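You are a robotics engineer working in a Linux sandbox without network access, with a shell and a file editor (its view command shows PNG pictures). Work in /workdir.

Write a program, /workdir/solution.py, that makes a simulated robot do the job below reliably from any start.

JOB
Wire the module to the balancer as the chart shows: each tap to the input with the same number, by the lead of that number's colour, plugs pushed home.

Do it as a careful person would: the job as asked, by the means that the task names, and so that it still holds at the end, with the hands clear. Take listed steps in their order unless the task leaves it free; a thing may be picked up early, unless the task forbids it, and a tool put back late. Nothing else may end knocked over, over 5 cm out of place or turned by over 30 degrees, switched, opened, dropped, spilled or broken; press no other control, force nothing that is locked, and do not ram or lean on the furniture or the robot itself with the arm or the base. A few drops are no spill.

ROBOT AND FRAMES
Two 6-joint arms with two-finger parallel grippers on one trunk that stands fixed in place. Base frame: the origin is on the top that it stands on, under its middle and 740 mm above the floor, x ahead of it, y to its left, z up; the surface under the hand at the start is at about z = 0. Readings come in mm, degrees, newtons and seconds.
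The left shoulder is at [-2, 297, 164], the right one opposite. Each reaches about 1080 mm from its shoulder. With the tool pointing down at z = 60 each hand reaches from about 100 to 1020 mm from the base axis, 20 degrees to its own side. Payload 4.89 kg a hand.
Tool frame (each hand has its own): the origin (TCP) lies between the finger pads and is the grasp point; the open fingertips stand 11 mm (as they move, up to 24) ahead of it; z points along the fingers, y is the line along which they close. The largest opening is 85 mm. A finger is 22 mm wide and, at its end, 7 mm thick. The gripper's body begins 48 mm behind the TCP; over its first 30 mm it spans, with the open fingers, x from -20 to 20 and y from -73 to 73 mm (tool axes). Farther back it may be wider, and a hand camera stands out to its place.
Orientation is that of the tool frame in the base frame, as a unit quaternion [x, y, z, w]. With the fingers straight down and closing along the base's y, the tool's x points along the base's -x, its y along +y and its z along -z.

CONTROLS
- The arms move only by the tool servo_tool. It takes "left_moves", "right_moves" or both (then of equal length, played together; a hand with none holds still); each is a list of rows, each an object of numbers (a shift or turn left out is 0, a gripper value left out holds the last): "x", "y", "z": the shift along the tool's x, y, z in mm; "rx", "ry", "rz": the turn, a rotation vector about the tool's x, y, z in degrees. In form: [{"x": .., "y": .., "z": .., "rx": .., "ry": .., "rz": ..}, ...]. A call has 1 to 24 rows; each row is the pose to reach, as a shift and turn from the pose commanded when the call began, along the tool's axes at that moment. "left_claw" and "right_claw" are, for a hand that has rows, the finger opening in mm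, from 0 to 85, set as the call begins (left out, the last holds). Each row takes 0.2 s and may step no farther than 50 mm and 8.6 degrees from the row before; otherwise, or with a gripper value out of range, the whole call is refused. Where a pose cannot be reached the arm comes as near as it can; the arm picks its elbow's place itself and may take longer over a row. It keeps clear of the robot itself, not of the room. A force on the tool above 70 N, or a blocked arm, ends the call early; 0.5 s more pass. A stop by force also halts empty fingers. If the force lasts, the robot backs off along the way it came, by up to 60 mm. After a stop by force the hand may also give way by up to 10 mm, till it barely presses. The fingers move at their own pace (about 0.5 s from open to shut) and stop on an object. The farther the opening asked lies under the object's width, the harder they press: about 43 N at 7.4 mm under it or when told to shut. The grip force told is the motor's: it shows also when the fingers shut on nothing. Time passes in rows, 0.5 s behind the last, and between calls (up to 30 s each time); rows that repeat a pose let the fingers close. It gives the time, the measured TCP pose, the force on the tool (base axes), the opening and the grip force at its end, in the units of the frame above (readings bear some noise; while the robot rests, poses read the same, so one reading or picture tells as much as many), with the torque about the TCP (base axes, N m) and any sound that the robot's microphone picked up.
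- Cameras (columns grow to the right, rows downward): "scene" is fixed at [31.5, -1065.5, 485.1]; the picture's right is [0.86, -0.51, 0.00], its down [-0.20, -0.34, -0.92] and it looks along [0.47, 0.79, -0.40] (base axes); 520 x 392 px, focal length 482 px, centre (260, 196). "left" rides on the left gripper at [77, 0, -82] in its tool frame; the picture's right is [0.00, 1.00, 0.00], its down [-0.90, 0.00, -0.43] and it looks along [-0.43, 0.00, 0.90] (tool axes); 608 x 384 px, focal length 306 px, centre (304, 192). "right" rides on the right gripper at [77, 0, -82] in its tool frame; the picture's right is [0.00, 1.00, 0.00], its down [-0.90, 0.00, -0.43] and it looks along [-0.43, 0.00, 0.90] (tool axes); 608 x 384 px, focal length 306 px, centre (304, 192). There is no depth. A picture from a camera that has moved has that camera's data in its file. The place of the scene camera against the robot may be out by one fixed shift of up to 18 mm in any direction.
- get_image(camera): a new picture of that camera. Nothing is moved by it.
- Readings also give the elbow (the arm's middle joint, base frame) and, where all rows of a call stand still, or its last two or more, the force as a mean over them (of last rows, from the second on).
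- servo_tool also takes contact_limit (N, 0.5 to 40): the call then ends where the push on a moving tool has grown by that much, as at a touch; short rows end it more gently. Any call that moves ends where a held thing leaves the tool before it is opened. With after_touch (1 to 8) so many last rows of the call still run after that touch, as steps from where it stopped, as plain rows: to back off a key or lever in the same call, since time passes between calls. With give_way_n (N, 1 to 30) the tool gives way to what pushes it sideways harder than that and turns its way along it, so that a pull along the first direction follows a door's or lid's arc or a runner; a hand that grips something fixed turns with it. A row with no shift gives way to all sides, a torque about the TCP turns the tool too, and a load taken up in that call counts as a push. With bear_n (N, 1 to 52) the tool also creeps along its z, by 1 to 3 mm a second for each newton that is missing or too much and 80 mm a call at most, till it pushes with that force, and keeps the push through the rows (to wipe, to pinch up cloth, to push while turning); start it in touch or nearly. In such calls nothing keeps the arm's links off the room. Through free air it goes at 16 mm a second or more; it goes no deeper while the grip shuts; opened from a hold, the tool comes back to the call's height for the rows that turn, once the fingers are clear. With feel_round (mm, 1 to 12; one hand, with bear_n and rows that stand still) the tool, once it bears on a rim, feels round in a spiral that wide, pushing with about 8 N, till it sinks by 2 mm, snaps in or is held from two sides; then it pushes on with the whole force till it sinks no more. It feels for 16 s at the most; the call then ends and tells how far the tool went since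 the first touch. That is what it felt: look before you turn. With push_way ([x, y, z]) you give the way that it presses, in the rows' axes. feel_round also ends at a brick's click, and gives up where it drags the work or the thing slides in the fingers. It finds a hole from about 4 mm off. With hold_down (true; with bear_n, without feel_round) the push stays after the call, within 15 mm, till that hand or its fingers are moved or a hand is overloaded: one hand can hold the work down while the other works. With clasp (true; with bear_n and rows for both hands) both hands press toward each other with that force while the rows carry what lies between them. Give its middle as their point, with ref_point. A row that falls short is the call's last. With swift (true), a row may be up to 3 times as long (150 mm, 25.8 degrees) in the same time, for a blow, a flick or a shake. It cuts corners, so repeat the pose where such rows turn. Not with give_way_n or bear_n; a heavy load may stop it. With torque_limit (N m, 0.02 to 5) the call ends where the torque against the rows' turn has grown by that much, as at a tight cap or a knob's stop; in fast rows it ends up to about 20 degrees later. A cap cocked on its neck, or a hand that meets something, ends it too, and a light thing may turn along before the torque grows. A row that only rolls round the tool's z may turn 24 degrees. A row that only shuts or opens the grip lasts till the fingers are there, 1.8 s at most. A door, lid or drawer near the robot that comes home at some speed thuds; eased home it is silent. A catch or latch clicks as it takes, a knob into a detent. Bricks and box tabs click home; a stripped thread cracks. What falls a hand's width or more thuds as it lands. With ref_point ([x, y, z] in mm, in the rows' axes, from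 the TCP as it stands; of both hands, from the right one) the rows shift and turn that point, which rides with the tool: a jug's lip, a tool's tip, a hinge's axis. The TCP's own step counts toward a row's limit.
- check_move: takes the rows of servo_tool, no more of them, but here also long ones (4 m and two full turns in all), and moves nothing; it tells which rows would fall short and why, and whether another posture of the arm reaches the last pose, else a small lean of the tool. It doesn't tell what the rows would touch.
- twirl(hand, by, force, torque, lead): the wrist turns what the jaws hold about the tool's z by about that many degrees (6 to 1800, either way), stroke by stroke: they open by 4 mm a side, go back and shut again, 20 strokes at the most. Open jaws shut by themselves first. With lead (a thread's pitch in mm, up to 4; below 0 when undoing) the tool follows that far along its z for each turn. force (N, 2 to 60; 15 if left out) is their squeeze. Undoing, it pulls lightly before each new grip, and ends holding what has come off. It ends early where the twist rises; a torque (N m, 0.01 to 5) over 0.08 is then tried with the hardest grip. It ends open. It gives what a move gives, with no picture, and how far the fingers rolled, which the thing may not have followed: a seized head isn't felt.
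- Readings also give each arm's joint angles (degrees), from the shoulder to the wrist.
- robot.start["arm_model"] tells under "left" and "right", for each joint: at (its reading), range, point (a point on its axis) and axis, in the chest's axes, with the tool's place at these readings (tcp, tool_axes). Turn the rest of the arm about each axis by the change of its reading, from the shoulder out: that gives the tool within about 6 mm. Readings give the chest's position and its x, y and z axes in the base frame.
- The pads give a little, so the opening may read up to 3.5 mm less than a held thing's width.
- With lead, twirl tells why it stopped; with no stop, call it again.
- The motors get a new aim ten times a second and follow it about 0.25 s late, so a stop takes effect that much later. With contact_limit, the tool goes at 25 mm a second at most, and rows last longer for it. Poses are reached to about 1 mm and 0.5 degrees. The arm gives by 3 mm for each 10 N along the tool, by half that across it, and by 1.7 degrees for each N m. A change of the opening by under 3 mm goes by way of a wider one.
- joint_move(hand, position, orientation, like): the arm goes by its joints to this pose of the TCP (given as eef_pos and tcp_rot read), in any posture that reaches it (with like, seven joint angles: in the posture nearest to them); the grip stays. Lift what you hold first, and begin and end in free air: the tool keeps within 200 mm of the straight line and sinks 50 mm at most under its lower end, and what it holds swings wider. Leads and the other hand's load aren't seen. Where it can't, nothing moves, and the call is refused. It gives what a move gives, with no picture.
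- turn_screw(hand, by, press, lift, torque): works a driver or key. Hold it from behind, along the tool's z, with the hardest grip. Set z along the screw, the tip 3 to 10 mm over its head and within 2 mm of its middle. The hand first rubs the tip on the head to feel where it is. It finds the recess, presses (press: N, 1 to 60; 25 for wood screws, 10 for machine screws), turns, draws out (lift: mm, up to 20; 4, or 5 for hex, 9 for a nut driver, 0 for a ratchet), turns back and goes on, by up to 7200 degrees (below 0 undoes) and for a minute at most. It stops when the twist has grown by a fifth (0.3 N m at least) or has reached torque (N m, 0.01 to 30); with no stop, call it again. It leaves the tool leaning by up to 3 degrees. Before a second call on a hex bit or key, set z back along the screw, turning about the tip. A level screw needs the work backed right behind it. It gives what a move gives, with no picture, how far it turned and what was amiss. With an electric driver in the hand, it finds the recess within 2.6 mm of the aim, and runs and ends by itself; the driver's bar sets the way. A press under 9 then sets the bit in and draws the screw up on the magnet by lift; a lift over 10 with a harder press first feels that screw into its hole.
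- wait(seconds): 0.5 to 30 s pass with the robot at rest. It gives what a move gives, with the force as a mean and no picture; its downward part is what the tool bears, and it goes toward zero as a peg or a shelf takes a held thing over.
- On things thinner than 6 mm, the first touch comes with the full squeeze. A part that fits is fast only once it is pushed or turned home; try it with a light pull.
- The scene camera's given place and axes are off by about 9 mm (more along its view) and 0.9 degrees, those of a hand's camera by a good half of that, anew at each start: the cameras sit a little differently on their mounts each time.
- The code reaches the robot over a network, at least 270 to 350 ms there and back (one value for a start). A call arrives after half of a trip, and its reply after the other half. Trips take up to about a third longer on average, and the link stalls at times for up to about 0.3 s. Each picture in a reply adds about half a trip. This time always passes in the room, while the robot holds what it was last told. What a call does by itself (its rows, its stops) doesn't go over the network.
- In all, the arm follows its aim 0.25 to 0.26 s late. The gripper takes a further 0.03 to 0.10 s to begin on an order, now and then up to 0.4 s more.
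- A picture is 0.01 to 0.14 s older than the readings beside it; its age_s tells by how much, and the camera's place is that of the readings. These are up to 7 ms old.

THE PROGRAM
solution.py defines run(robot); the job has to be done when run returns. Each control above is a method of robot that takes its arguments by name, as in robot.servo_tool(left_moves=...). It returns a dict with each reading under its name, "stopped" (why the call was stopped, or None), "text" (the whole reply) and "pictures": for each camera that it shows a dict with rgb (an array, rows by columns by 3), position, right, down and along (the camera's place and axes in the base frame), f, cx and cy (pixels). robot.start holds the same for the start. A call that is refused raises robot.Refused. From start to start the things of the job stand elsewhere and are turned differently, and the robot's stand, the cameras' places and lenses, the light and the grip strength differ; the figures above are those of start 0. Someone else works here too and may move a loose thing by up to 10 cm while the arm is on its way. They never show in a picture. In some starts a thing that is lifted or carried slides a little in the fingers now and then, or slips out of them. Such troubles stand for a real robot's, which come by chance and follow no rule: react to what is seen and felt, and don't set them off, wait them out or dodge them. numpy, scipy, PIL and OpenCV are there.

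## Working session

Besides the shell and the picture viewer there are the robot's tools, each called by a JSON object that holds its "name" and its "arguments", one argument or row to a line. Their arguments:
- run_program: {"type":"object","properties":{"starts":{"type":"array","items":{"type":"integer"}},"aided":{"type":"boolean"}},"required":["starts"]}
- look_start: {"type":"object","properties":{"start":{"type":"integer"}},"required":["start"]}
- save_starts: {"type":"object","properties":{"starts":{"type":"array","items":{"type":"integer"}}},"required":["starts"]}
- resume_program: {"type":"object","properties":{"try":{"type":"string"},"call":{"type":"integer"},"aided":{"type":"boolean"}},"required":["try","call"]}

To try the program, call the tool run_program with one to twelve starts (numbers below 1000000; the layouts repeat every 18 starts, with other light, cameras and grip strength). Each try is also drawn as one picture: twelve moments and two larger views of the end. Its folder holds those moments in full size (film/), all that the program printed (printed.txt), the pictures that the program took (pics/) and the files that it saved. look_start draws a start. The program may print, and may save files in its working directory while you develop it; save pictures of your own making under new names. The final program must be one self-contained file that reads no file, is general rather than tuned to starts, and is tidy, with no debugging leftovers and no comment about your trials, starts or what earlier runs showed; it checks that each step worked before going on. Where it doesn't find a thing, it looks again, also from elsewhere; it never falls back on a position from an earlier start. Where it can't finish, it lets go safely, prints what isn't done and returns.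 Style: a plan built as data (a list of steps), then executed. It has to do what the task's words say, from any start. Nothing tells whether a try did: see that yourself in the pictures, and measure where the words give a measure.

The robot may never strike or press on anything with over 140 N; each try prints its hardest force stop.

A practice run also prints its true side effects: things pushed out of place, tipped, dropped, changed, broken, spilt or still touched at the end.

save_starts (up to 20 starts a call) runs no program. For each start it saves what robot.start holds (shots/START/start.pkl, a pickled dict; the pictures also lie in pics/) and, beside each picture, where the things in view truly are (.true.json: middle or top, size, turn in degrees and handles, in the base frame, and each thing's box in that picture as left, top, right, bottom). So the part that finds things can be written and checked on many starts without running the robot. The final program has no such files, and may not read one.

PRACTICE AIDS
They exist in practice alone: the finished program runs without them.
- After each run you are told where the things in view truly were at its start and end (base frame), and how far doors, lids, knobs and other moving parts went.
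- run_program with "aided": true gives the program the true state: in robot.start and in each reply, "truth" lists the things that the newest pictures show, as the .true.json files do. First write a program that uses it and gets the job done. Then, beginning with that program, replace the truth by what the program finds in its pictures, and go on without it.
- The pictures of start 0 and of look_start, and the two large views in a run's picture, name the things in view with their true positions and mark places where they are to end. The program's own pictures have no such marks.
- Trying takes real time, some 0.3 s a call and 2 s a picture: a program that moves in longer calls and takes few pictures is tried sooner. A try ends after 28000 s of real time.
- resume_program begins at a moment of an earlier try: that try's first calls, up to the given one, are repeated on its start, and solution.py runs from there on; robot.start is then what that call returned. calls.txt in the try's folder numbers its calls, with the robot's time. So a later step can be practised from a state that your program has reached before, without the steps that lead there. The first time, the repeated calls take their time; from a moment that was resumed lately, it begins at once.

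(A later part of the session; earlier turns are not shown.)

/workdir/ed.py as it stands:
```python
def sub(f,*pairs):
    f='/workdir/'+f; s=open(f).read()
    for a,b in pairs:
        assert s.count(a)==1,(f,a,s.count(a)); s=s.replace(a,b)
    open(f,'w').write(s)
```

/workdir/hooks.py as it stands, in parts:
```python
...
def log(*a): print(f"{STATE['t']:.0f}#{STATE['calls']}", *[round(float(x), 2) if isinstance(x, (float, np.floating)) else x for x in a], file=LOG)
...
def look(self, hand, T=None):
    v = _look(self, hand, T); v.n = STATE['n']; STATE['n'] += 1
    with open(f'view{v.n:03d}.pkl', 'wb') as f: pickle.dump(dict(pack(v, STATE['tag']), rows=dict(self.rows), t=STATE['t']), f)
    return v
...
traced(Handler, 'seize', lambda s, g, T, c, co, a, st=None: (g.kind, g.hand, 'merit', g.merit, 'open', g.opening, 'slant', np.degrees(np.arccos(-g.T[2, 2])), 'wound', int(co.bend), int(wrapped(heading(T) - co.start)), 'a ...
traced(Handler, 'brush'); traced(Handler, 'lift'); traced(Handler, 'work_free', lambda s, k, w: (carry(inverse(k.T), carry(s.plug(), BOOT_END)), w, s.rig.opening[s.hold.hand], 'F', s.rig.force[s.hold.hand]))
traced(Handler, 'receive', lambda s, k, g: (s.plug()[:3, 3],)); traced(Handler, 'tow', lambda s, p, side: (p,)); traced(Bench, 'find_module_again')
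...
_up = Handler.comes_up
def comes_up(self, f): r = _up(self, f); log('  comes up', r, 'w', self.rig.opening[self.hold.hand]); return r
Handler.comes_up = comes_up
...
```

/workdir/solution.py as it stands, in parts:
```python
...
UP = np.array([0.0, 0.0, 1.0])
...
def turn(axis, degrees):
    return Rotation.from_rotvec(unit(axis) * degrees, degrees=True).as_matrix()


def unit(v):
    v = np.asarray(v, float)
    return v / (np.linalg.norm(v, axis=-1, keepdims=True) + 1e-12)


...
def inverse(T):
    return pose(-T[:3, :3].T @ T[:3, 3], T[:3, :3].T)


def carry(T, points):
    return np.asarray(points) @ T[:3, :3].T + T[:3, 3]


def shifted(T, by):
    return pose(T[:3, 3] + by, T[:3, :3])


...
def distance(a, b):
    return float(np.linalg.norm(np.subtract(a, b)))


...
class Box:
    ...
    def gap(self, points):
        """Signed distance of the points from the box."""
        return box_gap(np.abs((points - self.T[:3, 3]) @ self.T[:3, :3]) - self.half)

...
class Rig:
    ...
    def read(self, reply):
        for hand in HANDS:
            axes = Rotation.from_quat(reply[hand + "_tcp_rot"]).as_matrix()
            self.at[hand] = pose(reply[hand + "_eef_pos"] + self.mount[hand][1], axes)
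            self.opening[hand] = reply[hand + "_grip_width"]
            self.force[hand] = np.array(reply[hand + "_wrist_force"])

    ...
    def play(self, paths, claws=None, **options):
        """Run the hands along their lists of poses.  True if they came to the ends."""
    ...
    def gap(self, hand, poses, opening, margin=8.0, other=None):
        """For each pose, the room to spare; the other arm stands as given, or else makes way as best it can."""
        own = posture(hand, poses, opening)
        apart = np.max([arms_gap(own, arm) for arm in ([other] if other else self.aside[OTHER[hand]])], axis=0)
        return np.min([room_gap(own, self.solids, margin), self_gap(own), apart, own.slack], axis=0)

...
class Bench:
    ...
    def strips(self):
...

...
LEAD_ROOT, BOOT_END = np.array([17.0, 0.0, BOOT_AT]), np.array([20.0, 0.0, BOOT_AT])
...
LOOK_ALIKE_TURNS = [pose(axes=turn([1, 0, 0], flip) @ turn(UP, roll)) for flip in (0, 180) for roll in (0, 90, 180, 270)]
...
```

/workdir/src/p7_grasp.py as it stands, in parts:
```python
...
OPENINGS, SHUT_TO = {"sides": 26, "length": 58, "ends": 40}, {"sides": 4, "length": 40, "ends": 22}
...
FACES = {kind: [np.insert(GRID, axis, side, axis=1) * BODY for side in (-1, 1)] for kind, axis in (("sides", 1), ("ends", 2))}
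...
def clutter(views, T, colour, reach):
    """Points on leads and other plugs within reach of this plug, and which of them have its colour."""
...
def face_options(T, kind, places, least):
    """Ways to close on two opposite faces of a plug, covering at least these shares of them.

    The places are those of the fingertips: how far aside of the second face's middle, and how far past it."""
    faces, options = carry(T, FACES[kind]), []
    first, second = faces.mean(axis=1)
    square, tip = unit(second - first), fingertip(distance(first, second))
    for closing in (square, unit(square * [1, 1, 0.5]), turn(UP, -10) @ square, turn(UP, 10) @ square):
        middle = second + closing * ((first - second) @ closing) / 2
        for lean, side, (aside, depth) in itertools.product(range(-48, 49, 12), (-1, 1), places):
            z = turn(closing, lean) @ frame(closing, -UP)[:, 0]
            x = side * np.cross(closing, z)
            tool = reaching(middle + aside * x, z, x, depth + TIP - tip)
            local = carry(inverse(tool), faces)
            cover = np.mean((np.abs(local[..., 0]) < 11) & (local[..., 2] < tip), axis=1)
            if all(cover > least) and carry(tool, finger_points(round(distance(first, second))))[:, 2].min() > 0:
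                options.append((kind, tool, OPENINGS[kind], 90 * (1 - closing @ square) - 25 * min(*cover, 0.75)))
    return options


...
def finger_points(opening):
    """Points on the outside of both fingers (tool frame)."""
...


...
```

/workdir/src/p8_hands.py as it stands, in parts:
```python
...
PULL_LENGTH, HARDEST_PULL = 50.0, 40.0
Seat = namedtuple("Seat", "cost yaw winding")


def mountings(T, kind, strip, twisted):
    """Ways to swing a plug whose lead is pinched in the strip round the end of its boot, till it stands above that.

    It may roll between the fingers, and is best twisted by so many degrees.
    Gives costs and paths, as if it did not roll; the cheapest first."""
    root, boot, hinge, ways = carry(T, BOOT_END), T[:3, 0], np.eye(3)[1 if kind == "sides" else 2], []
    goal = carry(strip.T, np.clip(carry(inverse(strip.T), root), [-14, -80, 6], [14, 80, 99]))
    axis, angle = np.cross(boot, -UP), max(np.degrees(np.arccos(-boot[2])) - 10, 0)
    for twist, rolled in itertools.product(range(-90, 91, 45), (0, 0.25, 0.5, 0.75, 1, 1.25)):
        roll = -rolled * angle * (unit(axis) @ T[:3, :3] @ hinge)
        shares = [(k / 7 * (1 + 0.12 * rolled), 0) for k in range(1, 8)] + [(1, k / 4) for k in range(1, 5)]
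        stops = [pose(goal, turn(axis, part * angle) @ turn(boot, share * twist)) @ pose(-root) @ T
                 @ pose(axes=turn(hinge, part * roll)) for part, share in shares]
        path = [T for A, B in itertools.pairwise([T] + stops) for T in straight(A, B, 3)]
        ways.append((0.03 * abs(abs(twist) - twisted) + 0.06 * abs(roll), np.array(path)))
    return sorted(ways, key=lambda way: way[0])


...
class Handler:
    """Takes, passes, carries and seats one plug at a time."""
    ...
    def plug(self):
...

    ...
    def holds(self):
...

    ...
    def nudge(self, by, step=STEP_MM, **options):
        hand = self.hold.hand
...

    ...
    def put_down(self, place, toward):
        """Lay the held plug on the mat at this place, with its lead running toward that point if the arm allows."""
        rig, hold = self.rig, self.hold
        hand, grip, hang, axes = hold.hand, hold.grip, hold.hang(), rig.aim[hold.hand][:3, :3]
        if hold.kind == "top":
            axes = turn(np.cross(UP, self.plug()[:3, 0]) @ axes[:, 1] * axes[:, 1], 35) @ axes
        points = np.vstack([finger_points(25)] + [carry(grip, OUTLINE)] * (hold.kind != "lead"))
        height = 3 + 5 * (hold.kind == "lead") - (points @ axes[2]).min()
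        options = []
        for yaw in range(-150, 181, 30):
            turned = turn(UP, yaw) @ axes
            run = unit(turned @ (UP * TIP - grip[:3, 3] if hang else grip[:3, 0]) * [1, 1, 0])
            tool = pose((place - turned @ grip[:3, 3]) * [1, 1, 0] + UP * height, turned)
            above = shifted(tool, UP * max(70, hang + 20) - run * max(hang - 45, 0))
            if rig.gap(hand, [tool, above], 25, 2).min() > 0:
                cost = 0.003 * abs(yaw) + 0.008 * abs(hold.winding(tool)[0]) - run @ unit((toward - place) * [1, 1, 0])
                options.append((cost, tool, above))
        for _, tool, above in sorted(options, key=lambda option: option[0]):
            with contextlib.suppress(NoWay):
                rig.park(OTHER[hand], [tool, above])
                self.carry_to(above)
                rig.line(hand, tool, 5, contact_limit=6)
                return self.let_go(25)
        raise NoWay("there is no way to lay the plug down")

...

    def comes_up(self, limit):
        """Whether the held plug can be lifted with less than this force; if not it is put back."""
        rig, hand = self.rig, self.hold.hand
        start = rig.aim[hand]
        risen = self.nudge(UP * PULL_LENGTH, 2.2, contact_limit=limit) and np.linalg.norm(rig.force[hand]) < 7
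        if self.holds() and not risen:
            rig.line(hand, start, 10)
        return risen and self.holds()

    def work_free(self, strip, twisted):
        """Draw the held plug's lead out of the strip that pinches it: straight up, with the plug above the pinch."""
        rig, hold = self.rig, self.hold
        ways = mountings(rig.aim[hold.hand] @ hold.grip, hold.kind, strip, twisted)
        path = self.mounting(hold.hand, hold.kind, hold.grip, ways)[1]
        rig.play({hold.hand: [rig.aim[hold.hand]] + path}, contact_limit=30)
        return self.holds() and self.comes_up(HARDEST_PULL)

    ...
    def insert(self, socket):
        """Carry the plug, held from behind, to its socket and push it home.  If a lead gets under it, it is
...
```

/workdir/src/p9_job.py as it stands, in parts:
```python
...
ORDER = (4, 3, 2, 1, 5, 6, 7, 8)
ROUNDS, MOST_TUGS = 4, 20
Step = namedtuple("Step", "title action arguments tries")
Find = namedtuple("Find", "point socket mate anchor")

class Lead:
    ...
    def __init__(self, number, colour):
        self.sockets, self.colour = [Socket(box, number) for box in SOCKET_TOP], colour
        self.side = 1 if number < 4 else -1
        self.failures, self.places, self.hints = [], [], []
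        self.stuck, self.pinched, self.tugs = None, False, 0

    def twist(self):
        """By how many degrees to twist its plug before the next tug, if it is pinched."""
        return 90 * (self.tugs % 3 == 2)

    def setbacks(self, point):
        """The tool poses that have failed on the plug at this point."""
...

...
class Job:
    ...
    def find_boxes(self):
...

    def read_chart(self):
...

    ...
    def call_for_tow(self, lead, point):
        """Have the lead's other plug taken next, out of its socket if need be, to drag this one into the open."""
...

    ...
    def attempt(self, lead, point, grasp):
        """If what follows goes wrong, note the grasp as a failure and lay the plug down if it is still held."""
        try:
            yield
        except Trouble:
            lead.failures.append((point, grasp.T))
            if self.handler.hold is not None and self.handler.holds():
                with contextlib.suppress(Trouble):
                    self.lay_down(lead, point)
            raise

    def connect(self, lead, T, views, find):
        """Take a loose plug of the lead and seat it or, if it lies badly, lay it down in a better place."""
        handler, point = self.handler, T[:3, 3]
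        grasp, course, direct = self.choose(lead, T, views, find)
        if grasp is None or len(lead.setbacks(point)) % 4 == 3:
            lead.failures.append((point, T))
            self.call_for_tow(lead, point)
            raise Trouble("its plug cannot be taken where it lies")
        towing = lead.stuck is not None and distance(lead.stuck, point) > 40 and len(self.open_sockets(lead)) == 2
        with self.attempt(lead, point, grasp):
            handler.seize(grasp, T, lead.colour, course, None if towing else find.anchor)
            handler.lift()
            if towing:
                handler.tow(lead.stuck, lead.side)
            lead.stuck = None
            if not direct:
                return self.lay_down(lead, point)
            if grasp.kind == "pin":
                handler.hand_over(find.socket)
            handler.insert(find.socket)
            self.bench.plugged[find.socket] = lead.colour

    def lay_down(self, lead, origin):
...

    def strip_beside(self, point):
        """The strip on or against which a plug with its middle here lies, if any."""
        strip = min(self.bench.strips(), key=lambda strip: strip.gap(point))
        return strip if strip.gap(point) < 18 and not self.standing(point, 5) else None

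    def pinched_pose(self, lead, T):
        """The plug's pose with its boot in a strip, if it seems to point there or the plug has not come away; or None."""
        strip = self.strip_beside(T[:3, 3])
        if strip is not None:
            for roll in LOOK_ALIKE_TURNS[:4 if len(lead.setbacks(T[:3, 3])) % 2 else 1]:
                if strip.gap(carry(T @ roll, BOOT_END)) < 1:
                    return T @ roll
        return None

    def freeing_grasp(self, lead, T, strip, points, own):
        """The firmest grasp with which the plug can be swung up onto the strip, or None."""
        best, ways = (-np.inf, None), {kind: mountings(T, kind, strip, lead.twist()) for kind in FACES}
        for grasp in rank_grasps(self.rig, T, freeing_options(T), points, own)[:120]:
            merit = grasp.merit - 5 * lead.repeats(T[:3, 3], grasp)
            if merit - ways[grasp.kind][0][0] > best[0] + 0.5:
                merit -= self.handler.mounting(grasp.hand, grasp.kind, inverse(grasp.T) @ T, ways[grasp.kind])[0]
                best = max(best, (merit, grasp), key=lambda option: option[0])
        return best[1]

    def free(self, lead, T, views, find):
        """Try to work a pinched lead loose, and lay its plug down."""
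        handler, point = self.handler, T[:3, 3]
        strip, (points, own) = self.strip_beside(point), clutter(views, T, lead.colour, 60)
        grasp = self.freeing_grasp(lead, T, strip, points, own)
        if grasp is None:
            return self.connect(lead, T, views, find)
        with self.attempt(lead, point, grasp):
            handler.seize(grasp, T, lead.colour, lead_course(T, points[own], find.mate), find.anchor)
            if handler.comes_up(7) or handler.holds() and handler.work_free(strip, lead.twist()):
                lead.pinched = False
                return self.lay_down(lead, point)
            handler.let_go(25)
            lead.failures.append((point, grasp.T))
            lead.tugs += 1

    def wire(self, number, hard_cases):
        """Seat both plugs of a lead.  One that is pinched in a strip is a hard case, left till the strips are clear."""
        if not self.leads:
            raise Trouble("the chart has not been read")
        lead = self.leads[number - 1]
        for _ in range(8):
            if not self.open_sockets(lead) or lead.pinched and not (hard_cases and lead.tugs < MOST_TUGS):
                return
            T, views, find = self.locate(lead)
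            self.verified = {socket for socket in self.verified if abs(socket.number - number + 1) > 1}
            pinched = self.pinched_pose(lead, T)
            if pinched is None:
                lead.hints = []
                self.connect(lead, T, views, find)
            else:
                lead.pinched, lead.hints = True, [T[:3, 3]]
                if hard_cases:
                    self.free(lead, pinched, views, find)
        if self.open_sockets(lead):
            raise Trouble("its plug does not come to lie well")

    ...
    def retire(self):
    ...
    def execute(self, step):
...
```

```bash
cd /workdir && cat src/p2_rig.py; sed -n '/196#112/,/242#136/p' runs/032_start1/log.txt | cut -c1-250
```

```text
# ---------------------------------------------------------------- moving

STEP_MM, STEP_DEGREES = 46.0, 8.3
SWIFT_MM, SWIFT_DEGREES = 75.0, 17.0
LEASH, CARRY_LIMIT = 335.0, 9.0
PARKING = {hand: [pose([x, SIDE[hand] * y, z], DOWN) for x, y, z in
                  ((400, 370, 380), (400, 520, 380), (430, 220, 400), (370, 380, 580), (330, 660, 560), (200, 200, 580),
                   (130, 760, 480))]
           for hand in HANDS}
Load = namedtuple("Load", "clearance anchor leash")


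def straight(A, B, step=STEP_MM):
    """Poses on the straight line from A (left out) to B."""
    count = int(max(distance(A[:3, 3], B[:3, 3]) / step, angle_between(A, B) / STEP_DEGREES)) + 1
    swing = Rotation.from_matrix(A[:3, :3].T @ B[:3, :3]).as_rotvec()
    return [pose(A[:3, 3] + t * (B[:3, 3] - A[:3, 3]), A[:3, :3] @ Rotation.from_rotvec(t * swing).as_matrix())
            for t in np.arange(1, count + 1) / count]


def sweep(a, b):
    """Roughly how far the hand moves between two sets of joint angles."""
    return np.linalg.norm((a - b) * JOINT_SWEEP, axis=-1)


def joint_line(a, b, step=22.0):
    return np.linspace(a, b, int(sweep(a, b) / step) + 2)[1:]


def joint_path(hand, a, b, step, degrees):
    """Poses of the tool, at most so far apart, as the joints turn evenly from a (left out) to b."""
    poses = place_tool(hand, np.linspace(a, b, 21))
    longest = max(np.linalg.norm(np.diff(poses[:, :3, 3], axis=0), axis=1).max() / step,
                  angle_between(poses[1:], poses[:-1]).max() / degrees)
    return list(place_tool(hand, np.linspace(a, b, int(20 * longest) + 2)[1:]))


def explore(start, goal, allowed, patience, random):
    """Joint angles that lead from start to goal in allowed lines, found by growing a tree from each; or None."""
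    trees = [[[start]], [[goal]]]
    for count in range(patience):
        branches, own = {}, count % 2
        target = trees[own][random.integers(len(trees[own]))][-1]
        target = target + random.normal(size=6) * random.choice([25, 60, 130, 260]) / JOINT_SWEEP
        for k in (own, 1 - own):
            branch = trees[k][sweep(np.array([branch[-1] for branch in trees[k]]), target).argmin()]
            line = joint_line(branch[-1], target)
            free = np.cumprod(allowed(line)).sum()
            if free == len(line) or free > 2:
                target = line[-1] if free == len(line) else line[free - 2]
                branches[k] = branch + [target]
                trees[k].append(branches[k])
            if k not in branches:
                break
        else:
            if free == len(line):
                stops = branches[0] + branches[1][-2::-1]
                kept = [0]
                while kept[-1] < len(stops) - 1:
                    kept.append(next(k for k in range(len(stops) - 1, 0, -1)
                                     if k == kept[-1] + 1 or allowed(joint_line(stops[kept[-1]], stops[k])).all()))
                return [stops[k] for k in kept]
    return None


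class Rig:
    """The two arms: their readings, and moves that keep clear of the room and of each other."""

    def __init__(self, robot):
        self.robot = robot
        self.solids, self.loose, self.aside, self.loads, self.mat = [], [], {}, {}, {}
        self.at, self.opening, self.force = {}, {}, {}
        self.heard, self.stopped, self.peak_force, self.random = [], None, 0.0, np.random.default_rng(0)
        self.mount = {hand: (np.eye(4), np.zeros(3)) for hand in HANDS}
        self.read(robot.start)
        self.aim = dict(self.at)

    def read(self, reply):
        for hand in HANDS:
            axes = Rotation.from_quat(reply[hand + "_tcp_rot"]).as_matrix()
            self.at[hand] = pose(reply[hand + "_eef_pos"] + self.mount[hand][1], axes)
            self.opening[hand] = reply[hand + "_grip_width"]
            self.force[hand] = np.array(reply[hand + "_wrist_force"])

    def adopt(self, mounts):
        """Take over each camera's place on its hand and each arm's shift against the bench."""
        for hand in HANDS:
            change = mounts[hand][1] - self.mount[hand][1]
            self.at[hand], self.aim[hand] = shifted(self.at[hand], change), shifted(self.aim[hand], change)
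        self.mount = mounts

    def times_heard(self, sound):
        return sum(line.count(sound) for line in self.heard)

    def picture(self, hand):
        return View(hand, self.robot.get_image(camera=hand)["pictures"][hand], self)

    def play(self, paths, claws=None, **options):
        """Run the hands along their lists of poses.  True if they came to the ends."""
        count = max(len(path) for path in paths.values())
        paths = {hand: list(path) + [path[-1]] * (count - len(path)) for hand, path in paths.items()}
        arguments = {hand + "_claw": float(opening) for hand, opening in (claws or {}).items()}
        first = 0
        while first < count:
            last = first + 1
            while last < min(count, first + 24) and all(
                    angle_between(self.aim[hand], path[last]) < 165 for hand, path in paths.items()):
                last += 1
            for hand, path in paths.items():
                arguments[hand + "_moves"] = [self.row(inverse(self.aim[hand]) @ T) for T in path[first:last]]
            try:
                reply = self.robot.servo_tool(**arguments, **options)
            except self.robot.Refused as refusal:
                raise Trouble(f"a move was refused: {refusal}")
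            self.read(reply)
            self.heard += [line for line in reply["text"].splitlines() if line.startswith("heard")]
            self.stopped = reply["stopped"]
            self.peak_force = max([self.peak_force, *map(float, re.findall(r"limit at (\d+)", self.stopped or ""))])
            arrived = self.stopped is None
            for hand, path in paths.items():
                at, goal = self.at[hand], path[last - 1]
                off = max(distance(at[:3, 3], goal[:3, 3]) - 0.5 * np.linalg.norm(self.force[hand]), 3 * angle_between(at, goal))
                arrived &= off < 14
                if self.stopped and angle_between(self.aim[hand], goal) < 1 and angle_between(at, goal) < 2:
                    self.aim[hand] = pose(at[:3, 3], goal[:3, :3])
                else:
                    short = off > 4 or f"{hand} hand out of reach" in reply["text"]
                    self.aim[hand] = at if self.stopped or short or "bear_n" in options else goal
            if not arrived:
                return False
            arguments, first = {}, last
        return True

    @staticmethod
    def row(T):
        values = np.concatenate([T[:3, 3], Rotation.from_matrix(T[:3, :3]).as_rotvec(degrees=True)])
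        return dict(zip(("x", "y", "z", "rx", "ry", "rz"), map(float, values)))

    def line(self, hand, goal, step=STEP_MM, **options):
        return self.play({hand: straight(self.aim[hand], goal, step)}, **options)

    def settle(self, hand, goal, tolerance, limit):
        """Go to the goal and nudge the hand till its readings agree.  False if it touched something."""
        if not self.line(hand, goal, contact_limit=limit):
            return False
        for _ in range(5):
            error = carry(goal, [0, 0, 35]) - carry(self.at[hand], [0, 0, 35])
            if np.linalg.norm(error - 0.6 * goal[:3, 2] * (error @ goal[:3, 2])) < tolerance:
                break
            if not self.line(hand, shifted(self.aim[hand], 0.65 * error), contact_limit=limit):
                return False
        return True

    def claw(self, hand, opening):
        self.play({hand: [self.aim[hand]]}, {hand: opening})
        return self.opening[hand]

    def furnish(self, solids, loose):
        """Take note of what the arms must not touch, and of the spaces where loose leads and plugs may be."""
        self.solids, self.loose = solids, loose
        for hand in HANDS:
            parked = [posture(hand, T, 85) for T in PARKING[hand][3:6]]
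            self.aside[hand] = [arm for arm in parked if room_gap(arm, solids, 8)[0] > 0]

    def gap(self, hand, poses, opening, margin=8.0, other=None):
        """For each pose, the room to spare; the other arm stands as given, or else makes way as best it can."""
        own = posture(hand, poses, opening)
        apart = np.max([arms_gap(own, arm) for arm in ([other] if other else self.aside[OTHER[hand]])], axis=0)
        return np.min([room_gap(own, self.solids, margin), self_gap(own), apart, own.slack], axis=0)

    def headroom(self, hand, poses, opening):
        """For each pose, how far the hand is above the space where loose leads and plugs may be."""
        own = posture(hand, poses, opening)
        return np.min([(space.gap(own.hand) - own.radii).min(axis=1) for space in self.loose], axis=0)

    def standing(self, hand):
        return posture(hand, self.aim[hand], self.opening[hand])

    def corridor(self, hand, goal, opening):
        """A test of joint angles on the way to the goal: clear of all things, above the loose leads except at
        the ends, and within reach of a held lead's other end."""
        other, load = self.standing(OTHER[hand]), self.loads.get(hand, Load(0.0, None, 0.0))
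        ends = np.array([self.aim[hand], goal])
        end_joints, end_headroom = solve_arm(hand, ends)[0], self.headroom(hand, ends, opening)
        cramped = min(self.gap(hand, ends[0], opening, -2, other)[0] - 1.5, 0)

        def allowed(joints):
            poses, away = place_tool(hand, joints), sweep(joints[:, None], end_joints)
            good = self.gap(hand, poses, opening, np.minimum(0.1 * away.min(axis=1) - 2, 8), other) >= cramped * (away[:, 0] < 200)
            aside = np.linalg.norm(poses[:, None, :2, 3] - ends[:, :2, 3], axis=2)
            good &= self.headroom(hand, poses, opening) > np.minimum((end_headroom + 1.5 * aside - 12).min(axis=1), load.clearance - 6)
            if load.anchor is not None:
                leash = max(load.leash, distance(ends[0, :3, 3], load.anchor) + 15)
                good &= np.linalg.norm(poses[:, :3, 3] - load.anchor, axis=1) < leash
            return good

        return allowed

    def route(self, hand, goal, opening, patience):
        """A clear path to the goal: up, across and down if that will do, or else any that can be found."""
        allowed, clearance = self.corridor(hand, goal, opening), self.loads[hand].clearance if hand in self.loads else 0
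        first, last = solve_arm(hand, [self.aim[hand], goal])[0]
        if not allowed(last[None])[0] or distance(place_tool(hand, last[None])[0], goal) > 0.1:
            return None
        ends = []
        for T in (self.aim[hand], goal):
            raised = [shifted(T, UP * by) for by in range(0, 260, 10)]
            ends.append(raised[np.argmax(self.headroom(hand, raised, opening) > clearance + 2)])
        top = max(T[2, 3] for T in ends)
        for way in [ends] + [[shifted(T, UP * (top + rise - T[2, 3])) for T in ends] for rise in (0, 30, 80)]:
            stops = [first, *solve_arm(hand, way)[0], last]
            if allowed(np.vstack([joint_line(a, b) for a, b in itertools.pairwise(stops)])).all():
                break
        else:
            stops = explore(first, last, allowed, patience, self.random)
        if stops is None:
            return None
        steps = (STEP_MM, STEP_DEGREES) if hand in self.loads else (SWIFT_MM, SWIFT_DEGREES)
        legs = [joint_path(hand, a, b, *steps) for a, b in itertools.pairwise(stops) if sweep(a, b) > 0.01] or [[goal]]
        return [T for leg in legs for T in leg + leg[-1:] * (hand not in self.loads)]

    def go(self, hand, goal, patience, claw=None):
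        """Go to the goal if there is a route: swiftly with an empty hand, feeling for a caught lead with a full one."""
        early = claw is not None and claw < self.opening[hand] + 2
        path = self.route(hand, goal, claw if early else self.opening[hand], patience)
        if path is None:
            return False
        manner = {"contact_limit": CARRY_LIMIT} if hand in self.loads else {"swift": True}
        arrived = self.play({hand: path}, {hand: claw} if early else None, **manner)
        if self.stopped:
            raise Trouble(f"the {hand} hand was stopped on its way")
        if arrived and claw is not None and not early:
            self.claw(hand, claw)
        return arrived

    def travel(self, hand, goal, claw=None):
        """Take the hand to the goal; the other hand, if it is empty, makes way."""
        other = OTHER[hand]
        fixed = self.standing(other) if other in self.loads else None
        if self.gap(hand, goal, self.opening[hand] if claw is None else claw, -2, fixed)[0] > 0:
            for patience in (0, 100, 250):
                if patience > 100 and not self.loads:
                    self.park(hand, [self.aim[other]])
                if patience and fixed is None:
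                    line = joint_line(*solve_arm(hand, [self.aim[hand], goal])[0], 120)
                    self.park(other, [*place_tool(hand, line), shifted(goal, UP * 80)])
                if self.go(hand, goal, patience, claw):
                    return
        raise NoWay(f"the {hand} hand finds no clear way")

    def park(self, hand, wanted):
        """Take an empty hand well away from the poses that are wanted for the other one."""
        other = posture(OTHER[hand], wanted, 85)
        places = [self.aim[hand]] + [T for T in PARKING[hand] if self.gap(hand, T, 85)[0] > 0]
        merit = np.array([min(arms_gap(posture(hand, T, 85), other).min(), 120)
                          - 0.04 * distance(T[:3, 3], self.aim[hand][:3, 3]) for T in places])
        for k in itertools.takewhile(lambda k: k > 0, np.argsort(-merit)[:4]):
            if self.go(hand, places[k], 80):
                return
196#112   fit green [33, 34, 35] [ 395.5 -329.7   27.4] q 0.79 lead 0.04 pin z -0.81 boot z -0.2 root -0.95
196#112 free
196#112 seize sides right merit 20.17 open 26 slant 35.47 wound -110 -7 anchor None
212#119    . r [ 389.2 -335.9   38.6] F [0.2, -0.9, -2.8] w 13.3 stopped in row 4 (right hand): LIMIT
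213#120   comes up False w 13.3
213#120 work_free [-17.6   5.6   5.9] 90 13.3 F [ 0.4  1.9 -3.1]
213#120     mounting cost 1.35 slant 62.52 hinge 0.0
219#122     mounted F [-5.5  3.1 -2.7] w 13.3 z 47.62 view 36
224#123    . r [ 417.5 -341.8   75.5] F [-0.1, -0.6, -0.7] w 4.7 heard: thud stopped in row 14 (right hand): the held thing left the tool
224#123   comes up False w 4.7
226#125 locate ===== green ['module', 'balancer'] stuck None pinched True
231#129 study [ 395.5 -329.7   27.4]
242#136   fit green [39, 40, 41] [ 396.5 -320.1   30.6] q 0.87 lead 0.12 pin z -0.65 boot z -0.43 root -0.76
```

```bash
cd /workdir
cp -r src src_v9; grep -n "bear_n" e*.py | head; cat e12.py; grep -n "LOOK_ALIKE_TURNS" -A2 src/p6_plug.py | head; sed -n '/def strips/,/^$/p;/def free_places/,/^$/p' src/p5_bench.py; cat build.py
```

```text
e3.py:21:            rig.line(h,shifted(rig.aim[h],UP*3)); rig.play({h:[rig.aim[h]]*2},bear_n=18,feel_round=4); log('  FEEL',H.plug()[:3,3]-home[:3,3],rig.force[h],rig.heard)
exp_base.py:21:        if r['stopped'] or 'short' in r['text'] or 'bear_n' in k: s.cmd[h]=(m,Rm)

LIMIT = 270
KNOWN[3] = KNOWN[3][::-1]
VAR = int(re.search(r'start_?(\d+)', os.getcwd())[1]) // 18
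_mountings = mountings
def mountings(T, strip):
    W = _mountings(T, strip)
    if VAR == 2: return W
    return sorted([(c - 22 * (angle_between(p[-1], p[len(p) * 6 // 10]) < 0) , p) for c, p in W if abs(p[-1][:3, 2] @ T[:3, 2]) > 0.85], key=lambda w: w[0]) or W
def set_on(self, strip):
    STATE['tag'] = 'pull'
    rig, hold = self.rig, self.hold; hand = hold.hand
    T = rig.aim[hand] @ hold.grip
    path = self.mounting(hand, hold.grip, mountings(T, strip))[1]
    rig.play({hand: [rig.aim[hand]] + path}, contact_limit=25)
    place = carry(inverse(strip.T), carry(T, BOOT_END)); out = strip.T[:3, 0] * np.sign(place[0]); along = strip.T[:3, 1]
    pivot = carry(T, BOOT_END); axis = np.array([0, 0, BOOT_AT]); F = np.array([out, along, UP])
    def go(way, r, step=3):
        goal = shifted(rig.aim[hand], pivot + r * way - carry(rig.aim[hand] @ hold.grip, axis))
        if not self.clear(hand, [goal], 40)[0]: log('    not clear'); return False
        rig.line(hand, goal, step); return True
    ways = {0: [(0, 0, 1), (1, 0, 1), (-1, 0, 1.5), (0, 0, 1)], 1: [(1, 0, 0.8), (0, 0, 1), (-1, 0, 1.5), (0, 0, 1)], 2: [(0, 1, 1), (0, -1, 1), (0, 0, 1), (0, 1, 1)]}[VAR]
    for n, w in enumerate(ways):
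        if not self.holds(): break
        way = unit(np.array(w) @ F); go(way, 21); rec = []; top = 0; r = 22
        while r < 75:
            r += 3 if top > 20 else 5
            if not go(way, r): break
            f = np.linalg.norm(rig.force[hand]); top = max(top, f)
            rec.append('%.0f:%.0f' % (distance(carry(rig.at[hand] @ hold.grip, axis), pivot), f))
            if not self.holds() or f > (36 if n < 3 else 60): break
        if self.holds() and f > 15:
            rig.play({hand: [rig.aim[hand]] * 15}); rec.append('held %.0f' % np.linalg.norm(rig.force[hand]))
        log('    pull', w, *rec, 'F', F @ rig.force[hand], 'w', rig.opening[hand], 'view', STATE['job'].bench.look(hand).n)
        if self.holds() and np.linalg.norm(rig.force[hand]) < 6 and r > 60:
            log('    FREE'); STATE['job'].lay_down(STATE['lead'], pivot); raise Freed
        if self.holds():
            for _ in range(3):
                f = np.linalg.norm(rig.force[hand])
                if f < 6: break
                r -= f / 2.2; go(way, r)
            pivot = pivot + way * max(r - 22, 0); log('    slack at', r, 'pivot', carry(inverse(strip.T), pivot))
    place = self.plug()[:3, 3]
    self.let_go(25)
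    return place
Handler.set_on = set_on
_f2 = Job.free
def free(self, lead, *a): STATE['lead'] = lead; return _f2(self, lead, *a)
Job.free = free
side_options = lambda T: []
12:LOOK_ALIKE_TURNS = [pose(axes=turn([1, 0, 0], flip) @ turn(UP, roll)) for flip in (0, 180) for roll in (0, 90, 180, 270)]
13-
14-
--
148:    poses = np.array([T @ change for T in poses[:3] for change in LOOK_ALIKE_TURNS] + list(poses[3:8]))
149-    poses, _ = climb(score, poses, shrinking(2.2, 0.7, 7), 12, random)
150:    poses = np.array([poses[0] @ change for change in LOOK_ALIKE_TURNS] + list(poses[1:4]))
151-    poses, scores = climb(score, poses, shrinking(1.2, 0.3, 9), 20, random)
152-    (T, *_), (best, *_) = climb(score, poses[:2], shrinking(0.6, 0.15, 8), 60, random)
    def strips(self):
        base = on_floor(self.rows["balancer"])
        return [Box(base @ pose([x, y, 12]), [42, 168, 24]) for x in (-15, 205) for y in (-280, 280)]

    def free_places(self, views, colour, here, load, hand, shunned):
        """Bare spots on the mat, not far from here, with room round them for the hands; the best first."""
        x, y = self.rows["balancer"][:2]
        grid = np.mgrid[-140:340:4, -640:640:4, 3:4].reshape(3, 120, 320).transpose(1, 2, 0) + [x, y, 0]
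        others = [k for name, k in PAINT_INDEX.items() if name != colour]
        seen = np.array([view.sees(grid) for view in views])
        covered = [view.sample(cv2.blur(view.shares[..., others].sum(axis=2, dtype=np.uint8), (3, 3)), view.project(grid)) > 150
                   for view in views]
        bare = seen.any(axis=0) & ~(seen & covered).any(axis=0)
        room = np.min([solid.gap(grid) * (1 if solid.corners()[:, 2].max() < 30 else 0.55) for solid in self.rig.solids], axis=0)
        merit = np.minimum(4 * ndimage.distance_transform_edt(bare), 45) + np.minimum(1.5 * room, 80)
        merit -= 0.06 * np.linalg.norm(grid - here, axis=2) + np.maximum(170 - np.abs(grid[..., 1] - y), 0)
        for place in shunned:
            merit -= 0.6 * np.maximum(60 - np.linalg.norm(grid - place, axis=2), 0)
        if load.anchor is not None:
            merit -= np.maximum(np.linalg.norm(grid - load.anchor, axis=2) - LEASH + 50, 0)
        for h in HANDS:
            reach = np.linalg.norm(grid[..., :2] - SHOULDER[:2] * [1, -SIDE[h]], axis=2)
            merit -= (200 if h == hand else 40) * (reach < 280) + (200 if h == hand else 10) * (reach > 780)
        for _ in range(12):
            place = grid.reshape(-1, 3)[merit.argmax()]
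            merit[np.linalg.norm(grid - place, axis=2) < 45] = -np.inf
            yield place

import sys,glob
parts=sorted(glob.glob('/workdir/src/p*.py'))+sys.argv[1:]
open('/workdir/solution.py','w').write(''.join(open(p).read() for p in parts))
```

```bash
cd /workdir && cat > /tmp/e.py <<'E'
import sys; sys.path.insert(0,'/workdir')
from ed import sub
sub('src/p8_hands.py',
('''Seat = namedtuple("Seat", "cost yaw winding")
''','''Seat = namedtuple("Seat", "cost yaw winding")
Tug = namedtuple("Tug", "way twist")
'''),
('def mountings(T, kind, strip, twisted):','def mountings(T, kind, strip, tug):'),
('''till it stands above that.

    It may roll between the fingers, and is best twisted by so many degrees.
    Gives''','''till it is in line with the tug.

    It may roll between the fingers.  Gives'''),
('''    axis, angle = np.cross(boot, -UP), max(np.degrees(np.arccos(-boot[2])) - 10, 0)''',
 '''    axis, angle = np.cross(boot, -tug.way), max(np.degrees(np.arccos(-boot @ tug.way)) - 10, 0)'''),
('abs(abs(twist) - twisted)','abs(abs(twist) - tug.twist)'),
('''    def comes_up(self, limit):''','''    def comes_up(self, way, limit):'''),
('''self.nudge(UP * PULL_LENGTH, 2.2, contact_limit=limit)''','''self.nudge(way * PULL_LENGTH, 2.2, contact_limit=limit)'''),
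('def work_free(self, strip, twisted):','def work_free(self, strip, tug):'),
('hold.kind, strip, twisted)','hold.kind, strip, tug)'),
('self.comes_up(HARDEST_PULL)','self.comes_up(tug.way, HARDEST_PULL)'),
('''        points = np.vstack([finger_points(25)] +''','''        elif hold.kind in FACES:
            axes = turn(np.cross(axes[:, 2], -UP), np.degrees(np.arccos(-axes[2, 2]))) @ axes
        opening = OPENINGS.get(hold.kind, 25)
        points = np.vstack([finger_points(opening)] +'''),
('rig.gap(hand, [tool, above], 25, 2)','rig.gap(hand, [tool, above], opening, 2)'),
)
sub('src/p7_grasp.py',
('''90 * (1 - closing @ square) - 25 * min(*cover, 0.75)))''','''90 * (1 - closing @ square) - 25 * min(*cover, 0.75) + 5 * (kind != "sides")))'''))
sub('src/p9_job.py',
('''    def twist(self):
        """By how many degrees to twist its plug before the next tug, if it is pinched."""
        return 90 * (self.tugs % 3 == 2)
''','''    def next_tug(self, strip, point):
        """How to pull next on its plug at this point, if it is pinched in the strip."""
        outward, along, twist = TUGS[self.tugs % len(TUGS)]
        return Tug(unit(strip.T[:3, :3] @ [outward * np.sign(carry(inverse(strip.T), point)[0]), along, 1]), twist)
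'''),
('ROUNDS, MOST_TUGS = 4, 20\n','ROUNDS, MOST_TUGS = 4, 20\nTUGS = ((0, 0, 0), (0, 0, 0), (0, 0, 90))\n'),
('''            lead.failures.append((point, T))
            self.call_for_tow(lead, point)
''','''            lead.failures.append((point, T))
            if not lead.pinched:
                self.call_for_tow(lead, point)
'''),
('''            handler.insert(find.socket)
            self.bench.plugged[find.socket] = lead.colour
''','''            handler.insert(find.socket)
            self.bench.plugged[find.socket], lead.pinched = lead.colour, False
'''),
('''    def strip_beside(self, point):
        """The strip on or against which a plug with its middle here lies, if any."""
        strip = min(self.bench.strips(), key=lambda strip: strip.gap(point))
        return strip if strip.gap(point) < 18 and''','''    def strip_beside(self, point, within=18):
        """The strip on or against which a plug with its middle here lies, if any."""
        strip = min(self.bench.strips(), key=lambda strip: strip.gap(point))
        return strip if strip.gap(point) < within and'''),
('''        strip = self.strip_beside(T[:3, 3])
        if strip is not None:
            for roll in LOOK_ALIKE_TURNS[:4 if len(lead.setbacks(T[:3, 3])) % 2 else 1]:
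                if strip.gap(carry(T @ roll, BOOT_END)) < 1:
                    return T @ roll
        return None
''','''        strip, suspect = self.strip_beside(T[:3, 3], 18 + 12 * lead.pinched), lead.pinched or lead.setbacks(T[:3, 3])
        if strip is not None:
            for within, roll in itertools.product((1, 12)[:1 + lead.pinched], LOOK_ALIKE_TURNS[:4 if suspect else 1]):
                if strip.gap(carry(T @ roll, BOOT_END)) < within:
                    return T @ roll
        return None
'''),
('def freeing_grasp(self, lead, T, strip, points, own):','def freeing_grasp(self, lead, T, strip, tug, points, own):'),
('mountings(T, kind, strip, lead.twist())','mountings(T, kind, strip, tug)'),
('''        strip, (points, own) = self.strip_beside(point), clutter(views, T, lead.colour, 60)
        grasp = self.freeing_grasp(lead, T, strip, points, own)
''','''        strip, (points, own) = self.strip_beside(point, np.inf), clutter(views, T, lead.colour, 60)
        tug = lead.next_tug(strip, lead.pinched_at)
        grasp = self.freeing_grasp(lead, T, strip, tug, points, own)
        lead.tugs += 1
'''),
('handler.comes_up(7) or handler.holds() and handler.work_free(strip, lead.twist())','handler.comes_up(UP, 7) or handler.holds() and handler.work_free(strip, tug)'),
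('''            lead.failures.append((point, grasp.T))
            lead.tugs += 1
''','''            lead.failures.append((point, grasp.T))
'''),
('''        self.stuck, self.pinched, self.tugs = None, False, 0''','''        self.stuck, self.pinched, self.pinched_at, self.tugs = None, False, None, 0'''),
('''                lead.pinched, lead.hints = True, [T[:3, 3]]
''','''                lead.pinched_at = lead.pinched_at if lead.pinched else T[:3, 3]
                lead.pinched, lead.hints = True, [T[:3, 3]]
'''),
)
sub('hooks.py',("def comes_up(self, f): r = _up(self, f);","def comes_up(self, w, f): r = _up(self, w, f);"),
("carry(s.plug(), BOOT_END)), w, s.rig","carry(s.plug(), BOOT_END)), w.way, w.twist, s.rig"))
E
python3 /tmp/e.py
cat > e13.py <<'E'

import os
START = int((re.search(r'start_?(\d+)', os.getcwd()) or [0, 0])[1])
KNOWN = {1:[('green',(393,-326,17))], 2:[('yellow',(228,-470,10))], 3:[('yellow',(225,-250,12))], 5:[('white',(177,-262,12))], 8:[('black',(515,317,20))], 9:[('blue',(509,-425,13))], 12:[('green',(447,-1,15))]}
LIMIT = 3000
def true_plug(colour, c):
    tr = STATE['truth']; tr = tr if isinstance(tr, list) else tr.get('things', [])
    P = [np.array(x['centre'], float) for x in tr if x['name'].startswith(colour + ' plug') and distance(x['centre'], c) < 60]
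    return P[0] if P else np.full(3, np.nan)
_up2 = Handler.comes_up
def comes_up(self, way, limit):
    if limit < 10: return _up2(self, way, limit)
    rig, h, bench = self.rig, self.hold.hand, STATE['job'].bench
    v = bench.look(h); start = rig.aim[h]; p0 = rig.at[h][:3, 3]; t0 = true_plug(self.colour, self.plug()[:3, 3])
    log('    mounted', self.hold.kind, 'F', rig.force[h], 'w', rig.opening[h], 'slant', np.degrees(np.arccos(-start[2, 2])), 'true', t0, 'view', v.n)
    rec = []; held = set(); free = False
    def note(tag=''):
        t = true_plug(self.colour, self.plug()[:3, 3])
        rec.append('%s%.0fN:%.1f/%.1f' % (tag, np.linalg.norm(rig.force[h]), (rig.at[h][:3, 3] - p0) @ way, (t - t0) @ way))
    for k in range(30):
        f = np.linalg.norm(rig.force[h]); goal = shifted(rig.aim[h], way * (4 if f < 8 else 2))
        aim = rig.aim[h]; rig.play({h: [goal] * 3})
        if rig.stopped or not self.holds(): note('X'); break
        rig.aim[h] = goal; note(); f = np.linalg.norm(rig.force[h])
        if f > 58: break
        if f < 5 and (rig.at[h][:3, 3] - p0) @ way > 45: free = True; break
        level = int(f > 17) + int(f > 28) + int(f > 40)
        if level and level not in held and (START // 18) % 2 == 0:
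            held.add(level); rig.play({h: [goal] * 24}); rig.aim[h] = goal; note('H')
            if rig.stopped or not self.holds(): break
    log('    pull', self.hold.kind, way, *rec, 'w', rig.opening[h])
    if self.holds() and not free:
        for _ in range(3):
            f = np.linalg.norm(rig.force[h])
            if f > 6: self.nudge(-way * f / 3)
        log('    slack', (rig.at[h][:3, 3] - p0), 'view', bench.look(h).n)
    return free
class Freed(Exception): pass
if START % 18 in KNOWN:
    MOST_TUGS = 99
    TUGS = ((0, 0, 0), (0, 0, 90), (0, 0, 0), (1, 0, 0), (0, 1, 0), (0, 0, 90), (0, -1, 0), (-1, 0, 0), (2, 0, 0), (0, 2, 0), (0, 0, 90), (0, -2, 0), (-2, 0, 0))
    Handler.comes_up = comes_up
    _lay = Job.lay_down
    def lay_down(self, lead, origin):
        _lay(self, lead, origin)
        if not lead.pinched and STATE.get('freeing'): raise Freed
    Job.lay_down = lay_down
    _free = Job.free
    def free(self, *a):
        STATE['freeing'] = True
        try: return _free(self, *a)
        finally: STATE['freeing'] = False
    Job.free = free
    _cands = Job.candidates
    def candidates(self, lead, views):
        c = _cands(self, lead, views); return sorted(c, key=lambda f: distance(f.point, STATE['p']) > 75)
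    Job.candidates = candidates
    def _run(robot):
        job = STATE['job'] = Job(robot)
        job.find_boxes(); job.read_chart()
        for colour, p in KNOWN[START % 18]:
            n = [l.colour for l in job.leads].index(colour); job.leads[n].hints = [np.array(p, float)]
            STATE['p'] = p
            try: job.execute(Step('wire lead', Job.wire, (n + 1, True), 30)); log('RESULT', colour, 'NOT freed')
            except Freed: log('RESULT', colour, 'FREED')
        job.retire()
E
python3 build.py hooks.py e13.py && python3 -c "
import ast;ast.parse(open('solution.py').read())" && cat t37.py && cat fake.py | head -80
```

```text
from dv import *
import time,sys
S=pickle.load(open('snags.pkl','rb'))
def desc(T,strip):
    p=carry(inverse(strip.T),carry(T,BOOT_END)); out=strip.T[:3,0]*np.sign(p[0])
    return 'roll %.0f pin(out %.2f up %.2f) y.along %.2f'%(-np.degrees(np.arcsin(T[2,0])),T[:3,2]@out,T[2,2],abs(T[:3,1]@strip.T[:3,1]))
for name,colour,T,points,own,rows,ns in S:
    if name.startswith('024') or int(name.split('start')[1])>18: continue
    r=Run(name); r.b.rows=rows; r.b.furnish(); rig=r.rig; t=time.time()
    job=Job.__new__(Job); job.rig,job.bench=rig,r.b; H=job.handler=Handler(rig,r.b)
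    strip=job.strip_beside(T[:3,3]); T=min((T @ roll for roll in LOOK_ALIKE_TURNS[:4]), key=lambda T: max(strip.gap(carry(T, LEAD_ROOT)), 5))
    print(name[1:],colour,end=' ')
    g=job.freeing_grasp(Lead(0,colour),T,strip,points,own); print('%.1fs'%(time.time()-t),end=' ')
    if g is None: print(None); continue
    sl=lambda A:round(np.degrees(np.arccos(-A[2,2])))
    print(g.kind,g.hand,'slant',sl(g.T),'merit',round(g.merit),end=' ')
    if 1:
        W=mountings(T,g.kind,strip,0); c,p=H.mounting(g.hand,g.kind,inverse(g.T)@T,W)
        print(len(W),'cost',round(c,1),*((len(p),'slant',sl(p[-1]),desc(p[-1]@inverse(g.T)@T,strip)) if p else ()))
    else: print()
"""offline harness: real planning code, stubbed vision, kinematic fake robot.  python3 fake.py SEED.."""
import sys, pickle, time, os, glob, lib
from lib import *
import dv
np.set_printoptions(precision=0, suppress=True, linewidth=200)
FITS = pickle.load(open('/workdir/fits.pkl', 'rb'))
if not os.path.exists('/workdir/layouts.pkl'):
    L = {}
    for s in sorted({o['s'] for o in FITS}):
        d = dv.load(f'runs/010_start{s}/data.pkl'); b = dv.bench_of(d); L[s] = dict(rows=b.rows, chart=b.chart)
    pickle.dump(L, open('/workdir/layouts.pkl', 'wb'))
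LAY = pickle.load(open('/workdir/layouts.pkl', 'rb'))
VERB = '-v' in sys.argv; sys.argv = [a for a in sys.argv if a != '-v']
class World:
    class Refused(Exception): pass
    def __init__(w, seed):
        r = w.r = np.random.default_rng(seed); s = sorted(LAY)[seed % 8]; L = LAY[s]; old = L['rows']['balancer']
        d = np.zeros(3) if seed < 8 else np.array([r.choice([225, 275]) - old[0], r.uniform(-200, 200) - old[1], 0])
        w.rows = {k: v + d for k, v in L['rows'].items()}; w.chart = shifted(L['chart'], d); w.plugs = []; w.t = 0; w.notes = []
        xb, yc = w.rows['balancer'][:2]
        for k, c in enumerate(COLOURS):
            P = [dict(colour=c, T=shifted(o['T'], d), pts=o['pts'] + d, own=o['own']) for o in FITS if o['s'] == s and o['key'][0] == c][:2]
            while len(P) < 2:
                x = xb + (210 if P and P[0]['T'][0, 3] < xb + 100 else -30)
                P.append(dict(colour=c)); w.lay(P[-1], np.array([x + (50 if x > xb else -40), yc + (1 if k < 4 else -1) * r.uniform(230, 330), 0]))
            for p in P: p.update(hand=None, socket=None)
            P[0]['mate'], P[1]['mate'] = P[1], P[0]; w.plugs += P
        w.at = {'left': pose([560, 20, 360], DOWN), 'right': pose([451, -435, 356], DOWN)}; w.cmd = dict(w.at); w.width = {h: 85. for h in HANDS}; w.start = w.reply()
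    def lay(w, p, place, yaw=None):
        r = w.r; yaw = r.uniform(0, 360) if yaw is None else yaw
        p['T'] = T = pose(place * [1, 1, 0] + UP * 7, turn(UP, yaw) @ turn([1, 0, 0], r.choice([90, -90])))
        p['pts'] = np.array([carry(T, [x, y, 8 + z]) for x in range(10, 60, 2) for y in (-1, 1) for z in (-1, 1)]); p['own'] = np.ones(len(p['pts']), bool)
    def note(w, *a):
        w.notes.append(a[0]); print(f'{w.t:.0f}', *a)
    def reply(w, text='', stopped=None):
        d = dict(text=text, stopped=stopped, t=w.t)
        for h in HANDS: d.update({h + '_tcp_rot': Rotation.from_matrix(w.at[h][:3, :3]).as_quat(), h + '_eef_pos': w.at[h][:3, 3].copy(), h + '_grip_width': w.width[h], h + '_wrist_force': [0, 0, 0]})
        return d
    def claw(w, h, to):
        held = [p for p in w.plugs if p['hand'] == h]
        if to == 45.5 and w.want is not None and not held:
            p, kind = w.want; w.want = None; p.update(hand=h, kind=kind, socket=None, grip=inverse(w.at[h]) @ p['T']); w.width[h] = 50; return
        if to > 0:
            for p in held:
                p['hand'] = None
                if p['socket'] is None:
                    if p['kind'] == 'ends': continue
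                    if p['T'][2, 3] > 30 and p['kind'] != 'lead': w.note('DROP', p['colour'], p['T'][:3, 3])
                    w.lay(p, p['T'][:3, 3], np.degrees(np.arctan2(p['T'][1, 0], p['T'][0, 0])))
            w.width[h] = to; return
        if held: return
        w.width[h] = 0
        if w.want is not None:
            p, kind = w.want; w.want = None
            if w.r.random() < w.miss: return
            p.update(hand=h, kind=kind, socket=None, grip=Hold(h, kind, w.at[h], p['T'], None).grip); w.width[h] = dict(top=12.8, pin=3.9, body=13, lead=3)[kind]
    want, miss = None, 0.04
    def servo_tool(w, contact_limit=None, swift=False, **k):
        text, stopped = '', None; start = dict(w.cmd); w.t += 0.9
        hands = [h for h in HANDS if h + '_moves' in k]; assert len(hands) == 1; h = hands[0]; rows = k[h + '_moves']; assert 1 <= len(rows) <= 24
        if h + '_claw' in k: w.claw(h, k[h + '_claw'])
        last = start[h]; P = []
        for row in rows:
            T = start[h] @ small_pose(np.array(list(row.values())))
            if distance(T[:3, 3], last[:3, 3]) > (150 if swift else 50) or angle_between(T, last) > (25.8 if swift else 8.6): w.note('REFUSED'); raise w.Refused('step')
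            P.append(T); last = T
        own = posture(h, P, w.width[h]); other = posture(OTHER[h], w.at[OTHER[h]], w.width[OTHER[h]])
        ag, sg, rg = arms_gap(own, other), self_gap(own), room_gap(own, JOB.rig.solids, 0)
        for n, T in enumerate(P):
            if ag[n] < -8 or sg[n] < -8 or own.slack[n] < -20:
                w.note('SHORT', h, T[:3, 3], ag[n].round(), sg[n].round(), own.slack[n].round(), STACK[-3:]); text += f'{h} hand out of reach\n'; break
            if rg[n] < -4: w.note('COLLIDE', h, T[:3, 3], rg[n].round(), STACK[-3:])
            w.t += max(0.2, distance(T[:3, 3], w.at[h][:3, 3]) / 25 if contact_limit else 0)
            for p in w.plugs:
                if p['hand'] == h:
                    p['T'] = T @ p['grip']; m = p['mate']; far = distance(p['T'][:3, 3], m['T'][:3, 3])
                    for key in [Socket(b, n) for b in SOCKET_TOP for n in range(8)]:
                        e = p['T'][:3, 3] - JOB.bench.seated(key)[:3, 3]
                        if np.hypot(*e[:2]) < 2 and e[2] < 0 and T[2, 3] < w.at[h][2, 3]:
                            T = shifted(T, -UP * e[2]); p['T'] = T @ p['grip']; p['socket'] = key; text += 'heard: snap\n'; stopped = 'limit'
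```

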